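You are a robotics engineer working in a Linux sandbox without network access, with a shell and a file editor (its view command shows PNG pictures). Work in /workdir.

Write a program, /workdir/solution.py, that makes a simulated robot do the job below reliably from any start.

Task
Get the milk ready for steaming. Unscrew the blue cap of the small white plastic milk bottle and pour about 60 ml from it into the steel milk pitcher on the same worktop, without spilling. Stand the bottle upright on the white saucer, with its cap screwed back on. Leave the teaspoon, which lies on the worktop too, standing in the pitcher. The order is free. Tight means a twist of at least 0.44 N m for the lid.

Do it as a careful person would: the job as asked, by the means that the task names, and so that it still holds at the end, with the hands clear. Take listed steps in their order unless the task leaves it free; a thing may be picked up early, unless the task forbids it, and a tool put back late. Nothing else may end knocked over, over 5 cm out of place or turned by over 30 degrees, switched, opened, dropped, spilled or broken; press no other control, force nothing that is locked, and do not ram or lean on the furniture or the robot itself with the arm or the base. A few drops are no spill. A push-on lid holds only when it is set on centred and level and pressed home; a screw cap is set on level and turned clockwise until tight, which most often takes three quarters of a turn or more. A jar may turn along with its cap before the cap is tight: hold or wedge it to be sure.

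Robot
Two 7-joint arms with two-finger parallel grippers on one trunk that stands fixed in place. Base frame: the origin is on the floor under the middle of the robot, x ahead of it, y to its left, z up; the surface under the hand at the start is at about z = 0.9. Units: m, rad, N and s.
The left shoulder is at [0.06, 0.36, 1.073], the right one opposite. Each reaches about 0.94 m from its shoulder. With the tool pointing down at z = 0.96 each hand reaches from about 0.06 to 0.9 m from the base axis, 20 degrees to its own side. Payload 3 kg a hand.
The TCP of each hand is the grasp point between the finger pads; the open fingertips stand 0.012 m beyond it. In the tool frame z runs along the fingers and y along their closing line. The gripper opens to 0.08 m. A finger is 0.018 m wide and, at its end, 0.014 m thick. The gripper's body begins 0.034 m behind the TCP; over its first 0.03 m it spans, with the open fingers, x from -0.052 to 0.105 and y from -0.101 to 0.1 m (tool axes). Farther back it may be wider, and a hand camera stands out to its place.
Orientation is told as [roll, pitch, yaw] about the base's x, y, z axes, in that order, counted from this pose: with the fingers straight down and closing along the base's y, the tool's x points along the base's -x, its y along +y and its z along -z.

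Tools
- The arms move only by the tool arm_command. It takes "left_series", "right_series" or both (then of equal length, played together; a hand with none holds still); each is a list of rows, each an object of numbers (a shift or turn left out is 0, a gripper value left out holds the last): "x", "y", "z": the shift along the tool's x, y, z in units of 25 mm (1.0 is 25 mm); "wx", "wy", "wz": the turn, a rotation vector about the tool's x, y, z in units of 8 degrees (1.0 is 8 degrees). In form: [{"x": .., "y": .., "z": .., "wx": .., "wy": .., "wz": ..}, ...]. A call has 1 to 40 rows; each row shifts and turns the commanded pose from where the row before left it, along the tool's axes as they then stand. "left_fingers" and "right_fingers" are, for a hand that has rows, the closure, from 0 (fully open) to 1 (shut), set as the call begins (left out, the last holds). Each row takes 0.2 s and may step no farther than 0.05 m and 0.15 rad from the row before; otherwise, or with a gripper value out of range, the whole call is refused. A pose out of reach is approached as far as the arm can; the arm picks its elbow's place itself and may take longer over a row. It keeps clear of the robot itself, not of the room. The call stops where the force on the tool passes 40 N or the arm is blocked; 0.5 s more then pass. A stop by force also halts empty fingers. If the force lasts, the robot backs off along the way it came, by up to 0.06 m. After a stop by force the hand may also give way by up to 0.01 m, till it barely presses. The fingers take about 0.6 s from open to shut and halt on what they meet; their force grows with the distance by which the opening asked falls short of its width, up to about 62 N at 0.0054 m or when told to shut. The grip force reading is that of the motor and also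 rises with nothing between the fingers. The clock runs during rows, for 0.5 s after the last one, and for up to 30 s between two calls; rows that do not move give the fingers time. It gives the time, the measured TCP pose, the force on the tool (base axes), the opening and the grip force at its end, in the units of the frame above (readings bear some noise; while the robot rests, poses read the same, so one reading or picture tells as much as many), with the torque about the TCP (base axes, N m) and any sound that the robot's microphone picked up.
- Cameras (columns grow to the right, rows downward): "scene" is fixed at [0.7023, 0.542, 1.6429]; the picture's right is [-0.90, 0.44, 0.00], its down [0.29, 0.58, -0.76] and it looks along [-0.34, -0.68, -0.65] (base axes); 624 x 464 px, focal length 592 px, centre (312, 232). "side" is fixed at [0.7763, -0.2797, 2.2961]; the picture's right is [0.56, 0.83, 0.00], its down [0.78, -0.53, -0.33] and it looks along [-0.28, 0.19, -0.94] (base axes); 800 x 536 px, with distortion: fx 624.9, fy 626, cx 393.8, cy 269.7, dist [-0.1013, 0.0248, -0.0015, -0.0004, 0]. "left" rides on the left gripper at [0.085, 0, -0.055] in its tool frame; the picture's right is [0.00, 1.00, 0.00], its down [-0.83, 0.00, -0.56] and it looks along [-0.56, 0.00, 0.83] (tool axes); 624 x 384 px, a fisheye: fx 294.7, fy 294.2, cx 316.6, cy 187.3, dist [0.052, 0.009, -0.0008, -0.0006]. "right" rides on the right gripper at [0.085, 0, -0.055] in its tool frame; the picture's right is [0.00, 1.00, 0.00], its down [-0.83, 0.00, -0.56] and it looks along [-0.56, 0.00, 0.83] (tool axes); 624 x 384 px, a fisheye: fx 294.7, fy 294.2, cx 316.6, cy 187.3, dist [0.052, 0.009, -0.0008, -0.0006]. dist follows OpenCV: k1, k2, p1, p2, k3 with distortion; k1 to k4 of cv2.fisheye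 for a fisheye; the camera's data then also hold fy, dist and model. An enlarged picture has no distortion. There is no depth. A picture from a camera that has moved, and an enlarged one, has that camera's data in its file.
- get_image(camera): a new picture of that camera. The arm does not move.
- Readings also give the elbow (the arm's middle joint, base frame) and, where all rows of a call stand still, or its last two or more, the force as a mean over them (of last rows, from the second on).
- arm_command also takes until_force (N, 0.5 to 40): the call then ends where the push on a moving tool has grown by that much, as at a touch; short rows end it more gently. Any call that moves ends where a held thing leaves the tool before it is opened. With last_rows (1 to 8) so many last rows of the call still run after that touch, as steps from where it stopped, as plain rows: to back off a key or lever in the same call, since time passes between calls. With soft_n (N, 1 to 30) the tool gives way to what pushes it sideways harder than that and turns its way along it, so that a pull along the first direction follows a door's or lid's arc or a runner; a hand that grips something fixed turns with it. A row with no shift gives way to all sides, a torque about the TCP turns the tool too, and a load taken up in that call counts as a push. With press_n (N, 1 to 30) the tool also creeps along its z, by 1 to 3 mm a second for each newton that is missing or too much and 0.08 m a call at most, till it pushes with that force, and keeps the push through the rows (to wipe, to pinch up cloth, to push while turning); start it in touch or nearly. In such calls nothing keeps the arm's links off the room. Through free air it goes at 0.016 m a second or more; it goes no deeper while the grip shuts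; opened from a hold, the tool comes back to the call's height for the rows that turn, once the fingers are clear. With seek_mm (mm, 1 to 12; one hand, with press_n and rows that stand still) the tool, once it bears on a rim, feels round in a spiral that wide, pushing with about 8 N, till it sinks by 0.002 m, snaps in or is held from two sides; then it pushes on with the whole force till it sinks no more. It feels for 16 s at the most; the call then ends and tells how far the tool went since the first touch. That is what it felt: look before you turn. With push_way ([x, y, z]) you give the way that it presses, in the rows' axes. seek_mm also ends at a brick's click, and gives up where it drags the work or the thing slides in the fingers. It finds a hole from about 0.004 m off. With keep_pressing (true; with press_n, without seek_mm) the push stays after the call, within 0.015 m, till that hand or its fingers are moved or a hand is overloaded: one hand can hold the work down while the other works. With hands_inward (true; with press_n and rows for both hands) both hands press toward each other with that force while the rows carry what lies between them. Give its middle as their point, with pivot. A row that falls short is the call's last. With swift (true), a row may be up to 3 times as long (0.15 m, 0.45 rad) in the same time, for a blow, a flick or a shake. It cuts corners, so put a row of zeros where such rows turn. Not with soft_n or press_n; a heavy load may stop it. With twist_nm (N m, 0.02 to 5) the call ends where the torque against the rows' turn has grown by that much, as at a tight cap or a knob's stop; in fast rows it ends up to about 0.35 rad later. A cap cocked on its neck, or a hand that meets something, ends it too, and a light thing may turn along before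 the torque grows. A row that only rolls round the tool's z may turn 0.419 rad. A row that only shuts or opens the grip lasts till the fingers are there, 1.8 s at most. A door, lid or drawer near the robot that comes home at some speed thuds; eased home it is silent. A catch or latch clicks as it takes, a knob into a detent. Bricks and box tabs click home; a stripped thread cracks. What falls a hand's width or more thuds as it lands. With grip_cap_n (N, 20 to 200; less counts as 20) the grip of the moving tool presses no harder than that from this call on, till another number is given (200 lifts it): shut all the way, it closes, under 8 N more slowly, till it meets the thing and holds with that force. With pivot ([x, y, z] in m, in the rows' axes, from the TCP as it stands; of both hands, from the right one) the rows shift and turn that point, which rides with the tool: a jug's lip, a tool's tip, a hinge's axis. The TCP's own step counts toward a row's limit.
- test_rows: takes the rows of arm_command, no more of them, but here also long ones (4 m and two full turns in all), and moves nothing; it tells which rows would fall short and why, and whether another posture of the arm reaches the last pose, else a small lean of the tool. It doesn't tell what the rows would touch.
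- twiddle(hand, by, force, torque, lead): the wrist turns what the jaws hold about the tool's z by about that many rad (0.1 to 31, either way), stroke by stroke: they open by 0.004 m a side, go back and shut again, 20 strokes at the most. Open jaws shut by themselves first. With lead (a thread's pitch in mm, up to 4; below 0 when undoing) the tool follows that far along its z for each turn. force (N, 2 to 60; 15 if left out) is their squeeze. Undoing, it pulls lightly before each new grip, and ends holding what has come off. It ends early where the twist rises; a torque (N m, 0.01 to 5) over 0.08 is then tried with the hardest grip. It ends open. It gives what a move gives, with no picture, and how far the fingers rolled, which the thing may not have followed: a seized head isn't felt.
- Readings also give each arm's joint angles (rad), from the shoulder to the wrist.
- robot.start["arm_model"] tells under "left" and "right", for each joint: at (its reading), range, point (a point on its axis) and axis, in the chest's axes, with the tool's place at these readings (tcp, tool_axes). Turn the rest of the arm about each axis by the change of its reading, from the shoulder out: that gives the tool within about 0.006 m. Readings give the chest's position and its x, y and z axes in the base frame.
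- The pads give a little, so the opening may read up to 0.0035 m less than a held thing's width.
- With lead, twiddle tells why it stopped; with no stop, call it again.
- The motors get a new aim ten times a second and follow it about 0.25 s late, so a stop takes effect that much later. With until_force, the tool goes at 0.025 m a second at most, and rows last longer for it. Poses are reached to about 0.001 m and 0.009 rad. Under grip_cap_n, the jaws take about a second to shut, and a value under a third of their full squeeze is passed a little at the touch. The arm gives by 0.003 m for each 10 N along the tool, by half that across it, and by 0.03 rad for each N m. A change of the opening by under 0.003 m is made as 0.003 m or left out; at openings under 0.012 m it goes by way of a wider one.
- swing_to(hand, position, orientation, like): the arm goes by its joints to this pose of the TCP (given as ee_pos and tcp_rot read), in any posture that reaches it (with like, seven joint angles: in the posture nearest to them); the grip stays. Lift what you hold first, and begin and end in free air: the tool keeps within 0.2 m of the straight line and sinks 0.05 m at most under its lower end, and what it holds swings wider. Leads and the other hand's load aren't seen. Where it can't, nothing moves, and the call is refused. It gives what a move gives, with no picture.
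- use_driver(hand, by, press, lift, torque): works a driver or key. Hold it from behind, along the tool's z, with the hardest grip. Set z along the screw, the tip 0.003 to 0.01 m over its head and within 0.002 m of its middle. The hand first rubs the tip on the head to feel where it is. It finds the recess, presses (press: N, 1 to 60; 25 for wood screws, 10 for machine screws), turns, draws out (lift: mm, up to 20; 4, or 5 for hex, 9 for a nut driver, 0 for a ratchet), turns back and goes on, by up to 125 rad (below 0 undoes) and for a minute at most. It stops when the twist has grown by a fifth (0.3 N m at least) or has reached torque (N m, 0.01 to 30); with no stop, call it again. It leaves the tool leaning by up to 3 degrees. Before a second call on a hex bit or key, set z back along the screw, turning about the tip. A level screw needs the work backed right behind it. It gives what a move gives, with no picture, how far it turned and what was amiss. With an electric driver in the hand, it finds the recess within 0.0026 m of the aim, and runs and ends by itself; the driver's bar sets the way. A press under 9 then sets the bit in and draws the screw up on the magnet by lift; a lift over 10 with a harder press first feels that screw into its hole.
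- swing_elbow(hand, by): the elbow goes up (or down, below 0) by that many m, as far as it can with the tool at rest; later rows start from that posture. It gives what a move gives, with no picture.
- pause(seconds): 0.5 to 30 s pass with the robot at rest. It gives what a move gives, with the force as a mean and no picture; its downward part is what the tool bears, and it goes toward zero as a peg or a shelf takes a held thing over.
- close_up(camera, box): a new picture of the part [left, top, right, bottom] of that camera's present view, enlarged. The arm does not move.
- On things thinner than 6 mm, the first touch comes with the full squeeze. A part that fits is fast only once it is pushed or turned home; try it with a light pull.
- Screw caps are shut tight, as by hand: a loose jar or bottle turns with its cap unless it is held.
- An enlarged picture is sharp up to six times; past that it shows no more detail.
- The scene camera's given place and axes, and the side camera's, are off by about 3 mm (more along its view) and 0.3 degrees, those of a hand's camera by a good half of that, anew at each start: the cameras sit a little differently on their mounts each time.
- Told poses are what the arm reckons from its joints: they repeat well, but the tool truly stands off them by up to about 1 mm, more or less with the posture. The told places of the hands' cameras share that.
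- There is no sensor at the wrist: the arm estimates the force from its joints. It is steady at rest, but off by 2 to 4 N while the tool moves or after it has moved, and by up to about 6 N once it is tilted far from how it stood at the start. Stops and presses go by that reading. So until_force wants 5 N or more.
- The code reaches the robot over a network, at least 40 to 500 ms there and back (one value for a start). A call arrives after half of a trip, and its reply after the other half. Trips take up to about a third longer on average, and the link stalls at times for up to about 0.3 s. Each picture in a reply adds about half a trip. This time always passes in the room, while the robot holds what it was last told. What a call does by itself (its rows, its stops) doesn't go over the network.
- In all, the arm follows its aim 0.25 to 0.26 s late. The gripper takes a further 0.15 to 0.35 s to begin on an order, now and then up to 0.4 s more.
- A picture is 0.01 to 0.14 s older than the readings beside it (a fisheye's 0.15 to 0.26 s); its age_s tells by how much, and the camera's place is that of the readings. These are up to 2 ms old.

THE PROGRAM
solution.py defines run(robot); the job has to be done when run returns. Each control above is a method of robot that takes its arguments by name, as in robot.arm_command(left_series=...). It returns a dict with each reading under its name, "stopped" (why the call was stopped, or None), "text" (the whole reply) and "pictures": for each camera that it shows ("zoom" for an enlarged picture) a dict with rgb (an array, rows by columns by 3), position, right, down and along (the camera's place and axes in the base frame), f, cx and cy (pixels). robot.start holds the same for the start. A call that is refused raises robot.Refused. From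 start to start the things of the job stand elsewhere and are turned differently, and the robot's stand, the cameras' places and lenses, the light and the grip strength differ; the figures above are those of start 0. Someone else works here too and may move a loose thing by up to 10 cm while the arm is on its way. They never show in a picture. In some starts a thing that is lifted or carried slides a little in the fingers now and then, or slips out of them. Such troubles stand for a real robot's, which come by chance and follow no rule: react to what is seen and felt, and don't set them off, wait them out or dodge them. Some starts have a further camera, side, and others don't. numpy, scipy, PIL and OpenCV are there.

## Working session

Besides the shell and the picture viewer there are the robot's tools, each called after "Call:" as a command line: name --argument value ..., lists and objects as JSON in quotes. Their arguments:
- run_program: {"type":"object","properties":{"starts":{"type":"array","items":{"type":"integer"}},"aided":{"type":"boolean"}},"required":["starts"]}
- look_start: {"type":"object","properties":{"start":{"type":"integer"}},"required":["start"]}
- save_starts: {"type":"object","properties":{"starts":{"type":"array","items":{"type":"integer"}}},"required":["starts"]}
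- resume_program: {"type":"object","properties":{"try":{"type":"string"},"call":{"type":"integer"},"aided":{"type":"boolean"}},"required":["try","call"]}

Start 0 reads:
clock: 0.0
left_ee_pos: [0.4811, 0.0641, 1.3127]
left_tcp_rot: [0.0, 0.002, 0.002]
left_contact_force: [0.0, 0.0, 0.0]
left_ft_torque: [0.0, 0.0, 0.0]
left_finger_gap: 0.08
left_gripper_force: 0.0
left_joint angles: [0.452, -0.089, 0.148, 1.548, 0.014, 1.682, 0.602]
left_elbow: [0.1018, 0.326, 1.3951]
right_ee_pos: [0.4578, -0.2975, 1.2451]
right_tcp_rot: [0.0, 0.0, 0.002]
right_contact_force: [0.0, 0.0, 0.0]
right_ft_torque: [0.0, 0.0, 0.0]
right_finger_gap: 0.08
right_gripper_force: 0.1
right_joint angles: [0.051, -0.485, 0.079, 2.11, 0.037, 1.515, 0.117]
right_elbow: [-0.015, -0.357, 1.3911]
chest position: [-0.0001, 0.0, 1.0728]
chest axes: [[1.0, 0.0004, 0.0], [-0.0004, 1.0, 0.0], [0.0, 0.0, 1.0]]
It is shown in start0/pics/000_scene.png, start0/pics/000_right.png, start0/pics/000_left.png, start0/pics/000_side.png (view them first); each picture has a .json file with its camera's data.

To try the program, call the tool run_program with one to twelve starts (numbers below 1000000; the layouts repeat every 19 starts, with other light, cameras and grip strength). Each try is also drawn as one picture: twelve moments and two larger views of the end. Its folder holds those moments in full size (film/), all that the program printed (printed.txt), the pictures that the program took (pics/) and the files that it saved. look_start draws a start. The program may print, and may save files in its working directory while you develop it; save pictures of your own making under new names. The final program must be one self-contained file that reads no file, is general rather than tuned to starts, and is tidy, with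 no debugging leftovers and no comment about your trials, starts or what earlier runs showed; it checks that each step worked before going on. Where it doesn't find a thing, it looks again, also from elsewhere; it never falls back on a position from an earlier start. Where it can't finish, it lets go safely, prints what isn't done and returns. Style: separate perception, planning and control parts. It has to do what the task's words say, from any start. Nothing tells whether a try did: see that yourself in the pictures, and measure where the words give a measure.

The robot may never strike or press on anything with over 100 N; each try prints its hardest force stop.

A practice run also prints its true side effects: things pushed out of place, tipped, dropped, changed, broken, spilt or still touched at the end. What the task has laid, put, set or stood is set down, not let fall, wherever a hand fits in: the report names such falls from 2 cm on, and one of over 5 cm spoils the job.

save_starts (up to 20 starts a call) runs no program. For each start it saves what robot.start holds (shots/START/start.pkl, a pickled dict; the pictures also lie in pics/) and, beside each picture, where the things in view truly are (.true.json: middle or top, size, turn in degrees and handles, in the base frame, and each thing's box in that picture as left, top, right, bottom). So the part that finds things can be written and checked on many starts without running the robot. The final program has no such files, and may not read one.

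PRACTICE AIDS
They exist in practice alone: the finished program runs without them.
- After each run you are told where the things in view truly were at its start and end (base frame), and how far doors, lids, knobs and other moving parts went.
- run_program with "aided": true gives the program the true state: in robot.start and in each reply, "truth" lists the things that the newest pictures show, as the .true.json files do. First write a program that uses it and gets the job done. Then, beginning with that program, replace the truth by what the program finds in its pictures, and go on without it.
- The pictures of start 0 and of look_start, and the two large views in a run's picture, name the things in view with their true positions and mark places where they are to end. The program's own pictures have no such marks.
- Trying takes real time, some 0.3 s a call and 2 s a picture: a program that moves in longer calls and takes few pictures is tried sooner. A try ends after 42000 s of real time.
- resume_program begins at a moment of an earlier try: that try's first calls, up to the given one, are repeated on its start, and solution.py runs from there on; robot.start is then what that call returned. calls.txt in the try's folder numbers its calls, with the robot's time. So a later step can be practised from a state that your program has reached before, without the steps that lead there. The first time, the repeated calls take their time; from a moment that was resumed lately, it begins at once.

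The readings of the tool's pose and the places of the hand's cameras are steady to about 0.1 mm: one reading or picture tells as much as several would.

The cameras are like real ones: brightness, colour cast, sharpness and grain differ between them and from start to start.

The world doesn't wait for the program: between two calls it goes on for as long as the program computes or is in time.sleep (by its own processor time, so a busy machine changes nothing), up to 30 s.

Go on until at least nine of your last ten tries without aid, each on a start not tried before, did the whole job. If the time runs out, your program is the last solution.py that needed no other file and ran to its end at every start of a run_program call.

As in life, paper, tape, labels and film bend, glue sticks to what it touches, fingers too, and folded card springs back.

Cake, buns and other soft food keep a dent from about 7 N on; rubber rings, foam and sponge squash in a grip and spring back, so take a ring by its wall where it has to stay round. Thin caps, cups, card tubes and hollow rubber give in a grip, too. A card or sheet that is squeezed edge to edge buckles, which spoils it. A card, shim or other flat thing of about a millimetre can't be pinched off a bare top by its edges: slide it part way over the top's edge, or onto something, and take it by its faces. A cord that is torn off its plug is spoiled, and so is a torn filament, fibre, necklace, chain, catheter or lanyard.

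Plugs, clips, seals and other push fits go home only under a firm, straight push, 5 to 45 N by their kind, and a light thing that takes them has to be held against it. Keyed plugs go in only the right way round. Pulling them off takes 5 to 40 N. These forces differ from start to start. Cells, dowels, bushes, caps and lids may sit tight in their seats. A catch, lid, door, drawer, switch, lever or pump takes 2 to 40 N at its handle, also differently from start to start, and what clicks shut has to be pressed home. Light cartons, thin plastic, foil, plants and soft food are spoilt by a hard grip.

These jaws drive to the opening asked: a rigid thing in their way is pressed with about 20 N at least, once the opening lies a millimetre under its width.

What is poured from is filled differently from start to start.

```bash
cd /workdir; ls -laR . | head -60; cat start0/pics/*.json; nproc; python3 -V
```

```text
.:
total 16
drwxr-xr-x  4 agent agent 4096 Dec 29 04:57 .
drwxr-xr-x 22 root  root  4096 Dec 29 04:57 ..
drwxr-xr-x  2 agent agent 4096 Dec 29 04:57 pics
drwxr-xr-x  3 agent agent 4096 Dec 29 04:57 start0

./pics:
total 8
drwxr-xr-x 2 agent agent 4096 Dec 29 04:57 .
drwxr-xr-x 4 agent agent 4096 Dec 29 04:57 ..

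./start0:
total 12
drwxr-xr-x 3 agent agent 4096 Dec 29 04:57 .
drwxr-xr-x 4 agent agent 4096 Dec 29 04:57 ..
drwxr-xr-x 2 agent agent 4096 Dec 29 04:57 pics

./start0/pics:
total 1908
drwxr-xr-x 2 agent agent   4096 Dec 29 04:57 .
drwxr-xr-x 3 agent agent   4096 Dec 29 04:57 ..
-rw-r--r-- 1 agent agent    270 Jan  1  1970 000_left.json
-rw-r--r-- 1 agent agent 351140 Jan  1  1970 000_left.png
-rw-r--r-- 1 agent agent    269 Jan  1  1970 000_right.json
-rw-r--r-- 1 agent agent 391112 Jan  1  1970 000_right.png
-rw-r--r-- 1 agent agent    195 Jan  1  1970 000_scene.json
-rw-r--r-- 1 agent agent 497959 Jan  1  1970 000_scene.png
-rw-r--r-- 1 agent agent    278 Jan  1  1970 000_side.json
-rw-r--r-- 1 agent agent 681715 Jan  1  1970 000_side.png
{"position": [0.3956, 0.0634, 1.3671], "right": [-0.0005, 1.0, 0.001], "down": [0.8279, -0.0001, 0.5609], "along": [0.5609, 0.0011, -0.8279], "f": 294.7, "cx": 316.6, "cy": 187.3, "fy": 294.2, "dist": [0.052, 0.009, -0.0008, -0.0006], "model": "fisheye", "age_s": 0.247}{"position": [0.3724, -0.2972, 1.3007], "right": [-0.0016, 1.0, 0.0008], "down": [0.8268, 0.0008, 0.5625], "along": [0.5625, 0.0016, -0.8268], "f": 294.7, "cx": 316.6, "cy": 187.3, "fy": 294.2, "dist": [0.052, 0.009, -0.0008, -0.0006], "model": "fisheye", "age_s": 0.2}{"position": [0.7023, 0.542, 1.6429], "right": [-0.8975, 0.441, 0.0], "down": [0.2868, 0.5837, -0.7597], "along": [-0.335, -0.6818, -0.6503], "f": 592.1, "cx": 312.0, "cy": 232.0, "age_s": 0.027}{"position": [0.7763, -0.2797, 2.2961], "right": [0.5645, 0.8254, 0.0], "down": [0.7782, -0.5322, -0.3335], "along": [-0.2753, 0.1883, -0.9427], "f": 624.9, "cx": 393.8, "cy": 269.7, "fy": 626.0, "dist": [-0.1013, 0.0248, -0.0015, -0.0004, 0], "model": "radial", "age_s": 0.032}2
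Python 3.13.15
```

View /workdir/start0/pics/000_scene.png

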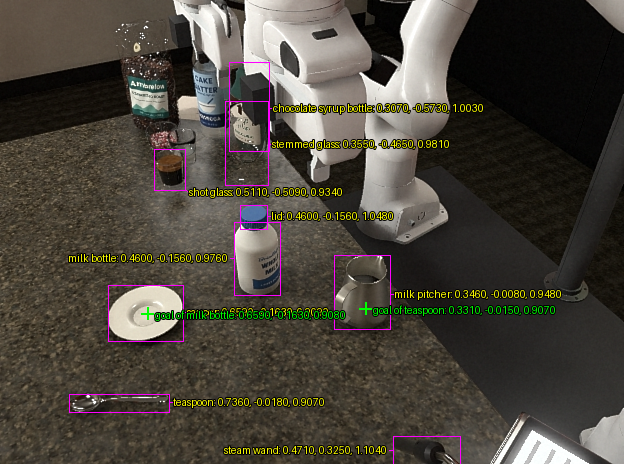

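View /workdir/start0/pics/000_right.png

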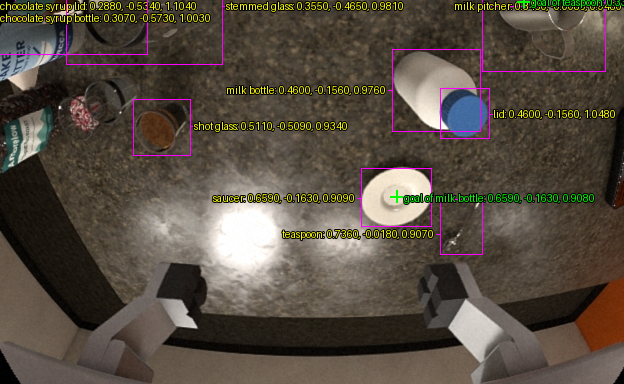

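View /workdir/start0/pics/000_left.png

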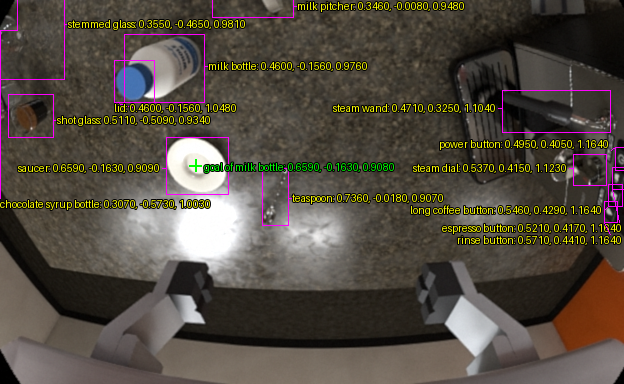

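View /workdir/start0/pics/000_side.png

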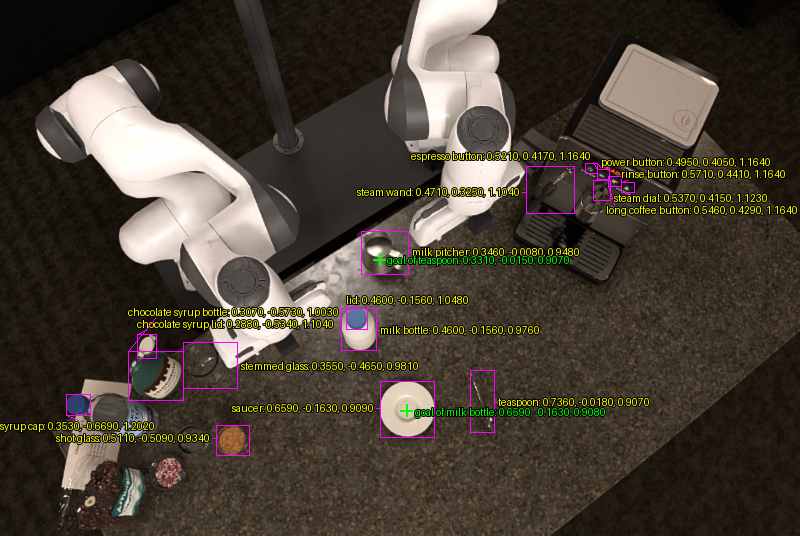

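Call:
save_starts --starts '[0,1,2,3,4,5,6,7,8,9,10,11,12,13,14,15,16,17,18]'

```text
shots/0: start.pkl, pics/000_scene.true.json, pics/000_right.true.json, pics/000_left.true.json, pics/000_side.true.json
shots/1: start.pkl, pics/000_scene.true.json, pics/000_right.true.json, pics/000_left.true.json, pics/000_side.true.json
shots/2: start.pkl, pics/000_scene.true.json, pics/000_right.true.json, pics/000_left.true.json, pics/000_side.true.json
shots/3: start.pkl, pics/000_scene.true.json, pics/000_right.true.json, pics/000_left.true.json, pics/000_side.true.json
shots/4: start.pkl, pics/000_scene.true.json, pics/000_right.true.json, pics/000_left.true.json, pics/000_side.true.json
shots/5: start.pkl, pics/000_scene.true.json, pics/000_right.true.json, pics/000_left.true.json, pics/000_side.true.json
shots/6: start.pkl, pics/000_scene.true.json, pics/000_right.true.json, pics/000_left.true.json, pics/000_side.true.json
shots/7: start.pkl, pics/000_scene.true.json, pics/000_right.true.json, pics/000_left.true.json, pics/000_side.true.json
shots/8: start.pkl, pics/000_scene.true.json, pics/000_right.true.json, pics/000_left.true.json, pics/000_side.true.json
shots/9: start.pkl, pics/000_scene.true.json, pics/000_right.true.json, pics/000_left.true.json, pics/000_side.true.json
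shots/10: start.pkl, pics/000_scene.true.json, pics/000_right.true.json, pics/000_left.true.json, pics/000_side.true.json
shots/11: start.pkl, pics/000_scene.true.json, pics/000_right.true.json, pics/000_left.true.json, pics/000_side.true.json
shots/12: start.pkl, pics/000_scene.true.json, pics/000_right.true.json, pics/000_left.true.json, pics/000_side.true.json
shots/13: start.pkl, pics/000_scene.true.json, pics/000_right.true.json, pics/000_left.true.json, pics/000_side.true.json
shots/14: start.pkl, pics/000_scene.true.json, pics/000_right.true.json, pics/000_left.true.json, pics/000_side.true.json
shots/15: start.pkl, pics/000_scene.true.json, pics/000_right.true.json, pics/000_left.true.json, pics/000_side.true.json
shots/16: start.pkl, pics/000_scene.true.json, pics/000_right.true.json, pics/000_left.true.json, pics/000_side.true.json
shots/17: start.pkl, pics/000_scene.true.json, pics/000_right.true.json, pics/000_left.true.json, pics/000_side.true.json
shots/18: start.pkl, pics/000_scene.true.json, pics/000_right.true.json, pics/000_left.true.json, pics/000_side.true.json
```

```bash
cd /workdir; ls -R shots/0; cat shots/0/pics/000_scene.true.json; echo; cat shots/0/pics/000_side.true.json; python3 -c "
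import pickle
d=pickle.load(open('shots/0/start.pkl','rb'))
for k,v in d.items():
    if k=='pictures':
        for c,p in v.items():
            print(c,{a:(b.shape if hasattr(b,'shape') and a=='rgb' else b) for a,b in p.items()})
    else: print(k,':',v)
"; pip list 2>/dev/null; free -g
```

```text
shots/0:
pics
start.pkl

shots/0/pics:
000_left.json
000_left.png
000_left.true.json
000_right.json
000_right.png
000_right.true.json
000_scene.json
000_scene.png
000_scene.true.json
000_side.json
000_side.png
000_side.true.json
{"time_s": 0.0, "things": [{"name": "milk bottle", "centre": [0.46, -0.156, 0.976], "size": [0.072, 0.072, 0.153], "yaw": -157.0, "tilt": 0, "foot_top_z": [0.9, 1.053], "box": [234, 222, 280, 295]}, {"name": "milk pitcher", "centre": [0.346, -0.008, 0.948], "size": [0.118, 0.083, 0.097], "yaw": -156.0, "tilt": 0, "foot_top_z": [0.9, 0.997], "box": [334, 255, 390, 329]}, {"name": "saucer", "centre": [0.659, -0.163, 0.909], "size": [0.12, 0.12, 0.018], "yaw": 23.0, "tilt": 0, "foot_top_z": [0.9, 0.918], "box": [108, 285, 183, 341]}, {"name": "teaspoon", "centre": [0.736, -0.018, 0.907], "size": [0.14, 0.029, 0.014], "yaw": -20.0, "tilt": 0, "foot_top_z": [0.9, 0.914], "handles": [[0.718, -0.011, 0.907]], "box": [69, 394, 169, 412]}, {"name": "lid", "centre": [0.46, -0.156, 1.048], "size": [0.042, 0.042, 0.016], "yaw": -157.0, "tilt": 0, "foot_top_z": [1.04, 1.056], "box": [240, 205, 267, 229]}, {"name": "chocolate syrup lid", "centre": [0.288, -0.534, 1.104], "handles": [[0.279, -0.515, 1.108]], "moves": "turns", "axis": [-0.9, -0.44, 0.0], "pivot": [0.298, -0.554, 1.102], "now": 163.0, "shut_open": [0.0, 165.0]}, {"name": "stemmed glass", "centre": [0.355, -0.465, 0.981], "size": [0.089, 0.087, 0.162], "yaw": 90.0, "tilt": 0, "foot_top_z": [0.9, 1.062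], "box": [225, 101, 268, 185]}, {"name": "steam wand", "centre": [0.471, 0.325, 1.104], "handles": [[0.471, 0.331, 1.112]], "moves": "turns", "axis": [-1.0, -0.05, 0.0], "pivot": [0.468, 0.384, 1.132], "now": 42.0, "shut_open": [0.0, 65.0], "box": [393, 436, 460, 464]}, {"name": "power button", "centre": [0.495, 0.405, 1.164], "handles": [[0.496, 0.403, 1.164]], "moves": "slides", "axis": [-0.42, 0.91, 0.0], "now": -0.0, "shut_open": [0.0, 0.002]}, {"name": "shot glass", "centre": [0.511, -0.509, 0.934], "size": [0.062, 0.06, 0.068], "yaw": 20.0, "tilt": 0, "foot_top_z": [0.9, 0.968], "box": [154, 149, 185, 190]}, {"name": "espresso button", "centre": [0.521, 0.417, 1.164], "handles": [[0.522, 0.415, 1.164]], "moves": "slides", "axis": [-0.42, 0.91, 0.0], "now": -0.0, "shut_open": [0.0, 0.002]}, {"name": "syrup cap", "centre": [0.353, -0.669, 1.202], "size": [0.034, 0.034, 0.021], "yaw": 130.0, "tilt": 0, "foot_top_z": [1.191, 1.212]}, {"name": "long coffee button", "centre": [0.546, 0.429, 1.164], "handles": [[0.547, 0.427, 1.164]], "moves": "slides", "axis": [-0.42, 0.91, 0.0], "now": -0.0, "shut_open": [0.0, 0.002]}, {"name": "steam dial", "centre": [0.537, 0.415, 1.123], "handles": [[0.541, 0.407, 1.123]], "moves": "turns", "axis": [-0.42, 0.91, 0.0], "pivot": [0.532, 0.426, 1.123], "now": 0.0, "shut_open": [0.0, -60.0]}, {"name": "chocolate syrup bottle", "centre": [0.307, -0.573, 1.003], "size": [0.102, 0.06, 0.206], "yaw": 116.0, "tilt": 0, "foot_top_z": [0.9, 1.106], "box": [229, 62, 269, 151]}, {"name": "rinse button", "centre": [0.571, 0.441, 1.164], "handles": [[0.572, 0.438, 1.164]], "moves": "slides", "axis": [-0.42, 0.91, 0.0], "now": -0.0, "shut_open": [0.0, 0.002]}]}
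{"time_s": 0.0, "things": [{"name": "milk bottle", "centre": [0.46, -0.156, 0.976], "size": [0.072, 0.072, 0.153], "yaw": -157.0, "tilt": 0, "foot_top_z": [0.9, 1.053], "box": [341, 308, 376, 350]}, {"name": "milk pitcher", "centre": [0.346, -0.008, 0.948], "size": [0.118, 0.083, 0.097], "yaw": -156.0, "tilt": 0, "foot_top_z": [0.9, 0.997], "box": [361, 231, 408, 274]}, {"name": "saucer", "centre": [0.659, -0.163, 0.909], "size": [0.12, 0.12, 0.018], "yaw": 23.0, "tilt": 0, "foot_top_z": [0.9, 0.918], "box": [380, 381, 434, 437]}, {"name": "teaspoon", "centre": [0.736, -0.018, 0.907], "size": [0.14, 0.029, 0.014], "yaw": -20.0, "tilt": 0, "foot_top_z": [0.9, 0.914], "handles": [[0.718, -0.011, 0.907]], "box": [470, 370, 494, 432]}, {"name": "lid", "centre": [0.46, -0.156, 1.048], "size": [0.042, 0.042, 0.016], "yaw": -157.0, "tilt": 0, "foot_top_z": [1.04, 1.056], "box": [346, 308, 367, 329]}, {"name": "chocolate syrup lid", "centre": [0.288, -0.534, 1.104], "handles": [[0.279, -0.515, 1.108]], "moves": "turns", "axis": [-0.9, -0.44, 0.0], "pivot": [0.298, -0.554, 1.102], "now": 163.0, "shut_open": [0.0, 165.0], "box": [137, 334, 156, 358]}, {"name": "stemmed glass", "centre": [0.355, -0.465, 0.981], "size": [0.089, 0.087, 0.162], "yaw": 90.0, "tilt": 0, "foot_top_z": [0.9, 1.062], "box": [183, 342, 237, 388]}, {"name": "steam wand", "centre": [0.471, 0.325, 1.104], "handles": [[0.471, 0.331, 1.112]], "moves": "turns", "axis": [-1.0, -0.05, 0.0], "pivot": [0.468, 0.384, 1.132], "now": 42.0, "shut_open": [0.0, 65.0], "box": [526, 166, 574, 213]}, {"name": "power button", "centre": [0.495, 0.405, 1.164], "handles": [[0.496, 0.403, 1.164]], "moves": "slides", "axis": [-0.42, 0.91, 0.0], "now": -0.0, "shut_open": [0.0, 0.002], "box": [585, 163, 597, 173]}, {"name": "shot glass",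 "centre": [0.511, -0.509, 0.934], "size": [0.062, 0.06, 0.068], "yaw": 20.0, "tilt": 0, "foot_top_z": [0.9, 0.968], "box": [216, 425, 249, 455]}, {"name": "espresso button", "centre": [0.521, 0.417, 1.164], "handles": [[0.522, 0.415, 1.164]], "moves": "slides", "axis": [-0.42, 0.91, 0.0], "now": -0.0, "shut_open": [0.0, 0.002], "box": [597, 169, 609, 179]}, {"name": "syrup cap", "centre": [0.353, -0.669, 1.202], "size": [0.034, 0.034, 0.021], "yaw": 130.0, "tilt": 0, "foot_top_z": [1.191, 1.212], "box": [66, 394, 90, 415]}, {"name": "long coffee button", "centre": [0.546, 0.429, 1.164], "handles": [[0.547, 0.427, 1.164]], "moves": "slides", "axis": [-0.42, 0.91, 0.0], "now": -0.0, "shut_open": [0.0, 0.002], "box": [608, 176, 621, 186]}, {"name": "steam dial", "centre": [0.537, 0.415, 1.123], "handles": [[0.541, 0.407, 1.123]], "moves": "turns", "axis": [-0.42, 0.91, 0.0], "pivot": [0.532, 0.426, 1.123], "now": 0.0, "shut_open": [0.0, -60.0], "box": [593, 180, 610, 200]}, {"name": "chocolate syrup bottle", "centre": [0.307, -0.573, 1.003], "size": [0.102, 0.06, 0.206], "yaw": 116.0, "tilt": 0, "foot_top_z": [0.9, 1.106], "box": [128, 351, 183, 400]}, {"name": "rinse button", "centre": [0.571, 0.441, 1.164], "handles": [[0.572, 0.438, 1.164]], "moves": "slides", "axis": [-0.42, 0.91, 0.0], "now": -0.0, "shut_open": [0.0, 0.002], "box": [621, 182, 634, 192]}]}stopped : None
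text : clock: 0.0
left_ee_pos: [0.4811, 0.0641, 1.3127]
left_tcp_rot: [0.0, 0.002, 0.002]
left_contact_force: [0.0, 0.0, 0.0]
left_ft_torque: [0.0, 0.0, 0.0]
left_finger_gap: 0.08
left_gripper_force: 0.0
left_joint angles: [0.452, -0.089, 0.148, 1.548, 0.014, 1.682, 0.602]
left_elbow: [0.1018, 0.326, 1.3951]
right_ee_pos: [0.4578, -0.2975, 1.2451]
right_tcp_rot: [0.0, 0.0, 0.002]
right_contact_force: [0.0, 0.0, 0.0]
right_ft_torque: [0.0, 0.0, 0.0]
right_finger_gap: 0.08
right_gripper_force: 0.1
right_joint angles: [0.051, -0.485, 0.079, 2.11, 0.037, 1.515, 0.117]
right_elbow: [-0.015, -0.357, 1.3911]
chest position: [-0.0001, 0.0, 1.0728]
chest axes: [[1.0, 0.0004, 0.0], [-0.0004, 1.0, 0.0], [0.0, 0.0, 1.0]]
clock : 0.0
left_ee_pos : [0.4811, 0.0641, 1.3127]
left_tcp_rot : [0.0, 0.002, 0.002]
left_contact_force : [0.0, 0.0, 0.0]
left_ft_torque : [0.0, 0.0, 0.0]
left_finger_gap : 0.08
left_gripper_force : 0.0
left_joint angles : [0.452, -0.089, 0.148, 1.548, 0.014, 1.682, 0.602]
left_elbow : [0.1018, 0.326, 1.3951]
right_ee_pos : [0.4578, -0.2975, 1.2451]
right_tcp_rot : [0.0, 0.0, 0.002]
right_contact_force : [0.0, 0.0, 0.0]
right_ft_torque : [0.0, 0.0, 0.0]
right_finger_gap : 0.08
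right_gripper_force : 0.1
right_joint angles : [0.051, -0.485, 0.079, 2.11, 0.037, 1.515, 0.117]
right_elbow : [-0.015, -0.357, 1.3911]
chest position : [-0.0001, 0.0, 1.0728]
chest axes : [[1.0, 0.0004, 0.0], [-0.0004, 1.0, 0.0], [0.0, 0.0, 1.0]]
scene {'position': array([0.7023, 0.542 , 1.6429]), 'right': array([-0.8975,  0.441 ,  0.    ]), 'down': array([ 0.2868,  0.5837, -0.7597]), 'along': array([-0.335 , -0.6818, -0.6503]), 'f': 592.1, 'cx': 312.0, 'cy': 232.0, 'age_s': 0.027, 'rgb': (464, 624, 3)}
right {'position': array([ 0.3724, -0.2972,  1.3007]), 'right': array([-1.6e-03,  1.0e+00,  8.0e-04]), 'down': array([8.268e-01, 8.000e-04, 5.625e-01]), 'along': array([ 0.5625,  0.0016, -0.8268]), 'f': 294.7, 'cx': 316.6, 'cy': 187.3, 'fy': 294.2, 'dist': array([ 0.052 ,  0.009 , -0.0008, -0.0006]), 'model': 'fisheye', 'age_s': 0.2, 'rgb': (384, 624, 3)}
left {'position': array([0.3956, 0.0634, 1.3671]), 'right': array([-5.e-04,  1.e+00,  1.e-03]), 'down': array([ 8.279e-01, -1.000e-04,  5.609e-01]), 'along': array([ 0.5609,  0.0011, -0.8279]), 'f': 294.7, 'cx': 316.6, 'cy': 187.3, 'fy': 294.2, 'dist': array([ 0.052 ,  0.009 , -0.0008, -0.0006]), 'model': 'fisheye', 'age_s': 0.247, 'rgb': (384, 624, 3)}
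side {'position': array([ 0.7763, -0.2797,  2.2961]), 'right': array([0.5645, 0.8254, 0.    ]), 'down': array([ 0.7782, -0.5322, -0.3335]), 'along': array([-0.2753,  0.1883, -0.9427]), 'f': 624.9, 'cx': 393.8, 'cy': 269.7, 'fy': 626.0, 'dist': array([-0.1013,  0.0248, -0.0015, -0.0004,  0.    ]), 'model': 'radial', 'age_s': 0.032, 'rgb': (536, 800, 3)}
arm_model : {'left': {'at': [0.45256, -0.08866, 0.14888, 1.54723, 0.01361, 1.6832, 0.60301], 'range': [[-2.86234, 2.86234], [-1.72788, 1.72788], [-2.86234, 2.86234], [0.10472, 3.03687], [-2.86234, 2.86234], [-0.57596, 3.12414], [-3.64774, 2.07694]], 'point': [[0.06, 0.36, 0.0], [0.06, 0.36, 0.0], [0.0348, 0.3722, 0.3148], [0.1026, 0.3257, 0.322], [0.4089, 0.1138, 0.4466], [0.4089, 0.1138, 0.4466], [0.4813, 0.064, 0.3395]], 'axis': [[0.0, 0.0, -1.0], [0.4373, 0.8993, 0.0], [0.0797, -0.0387, -0.9961], [0.5652, 0.8248, 0.0131], [-0.819, 0.563, -0.111], [0.5665, 0.824, -0.0003], [0.0011, -0.0004, 1.0]], 'slides': [False, False, False, False, False, False, False], 'tcp': [0.4812, 0.064, 0.2395], 'tool_axes': [[-1.0, -0.0006, 0.0011], [-0.0006, 1.0, 0.0004], [-0.0011, 0.0004, -1.0]]}, 'right': {'at': [0.05131, -0.48468, 0.07889, 2.1094, 0.03665, 1.51477, 0.11764], 'range': [[-2.86234, 2.86234], [-1.72788, 1.72788], [-2.86234, 2.86234], [0.10472, 3.03687], [-2.86234, 2.86234], [-0.57596, 3.12414], [-3.64774, 2.07694]], 'point': [[0.06, -0.36, 0.0], [0.06, -0.36, 0.0], [-0.087, -0.3676, 0.2796], [-0.0147, -0.3573, 0.3179], [0.3702, -0.3082, 0.3791], [0.3702, -0.3082, 0.3791], [0.4576, -0.2978, 0.2721]], 'axis': [[0.0, 0.0, 1.0], [-0.0513, 0.9987, 0.0], [-0.4653, -0.0239, 0.8849], [-0.1207, 0.992, -0.0367], [0.9914, 0.1186, -0.0551], [-0.1188, 0.9929, -0.0001], [0.0008, 0.0, -1.0]], 'slides': [False, False, False, False, False, False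, False], 'tcp': [0.4577, -0.2978, 0.1721], 'tool_axes': [[-1.0, -0.0014, -0.0008], [-0.0014, 1.0, 0.0], [0.0008, 0.0, -1.0]]}}
               total        used        free      shared  buff/cache   available
Mem:               3           0           3           0           0           3
Swap:              0           0           0
```

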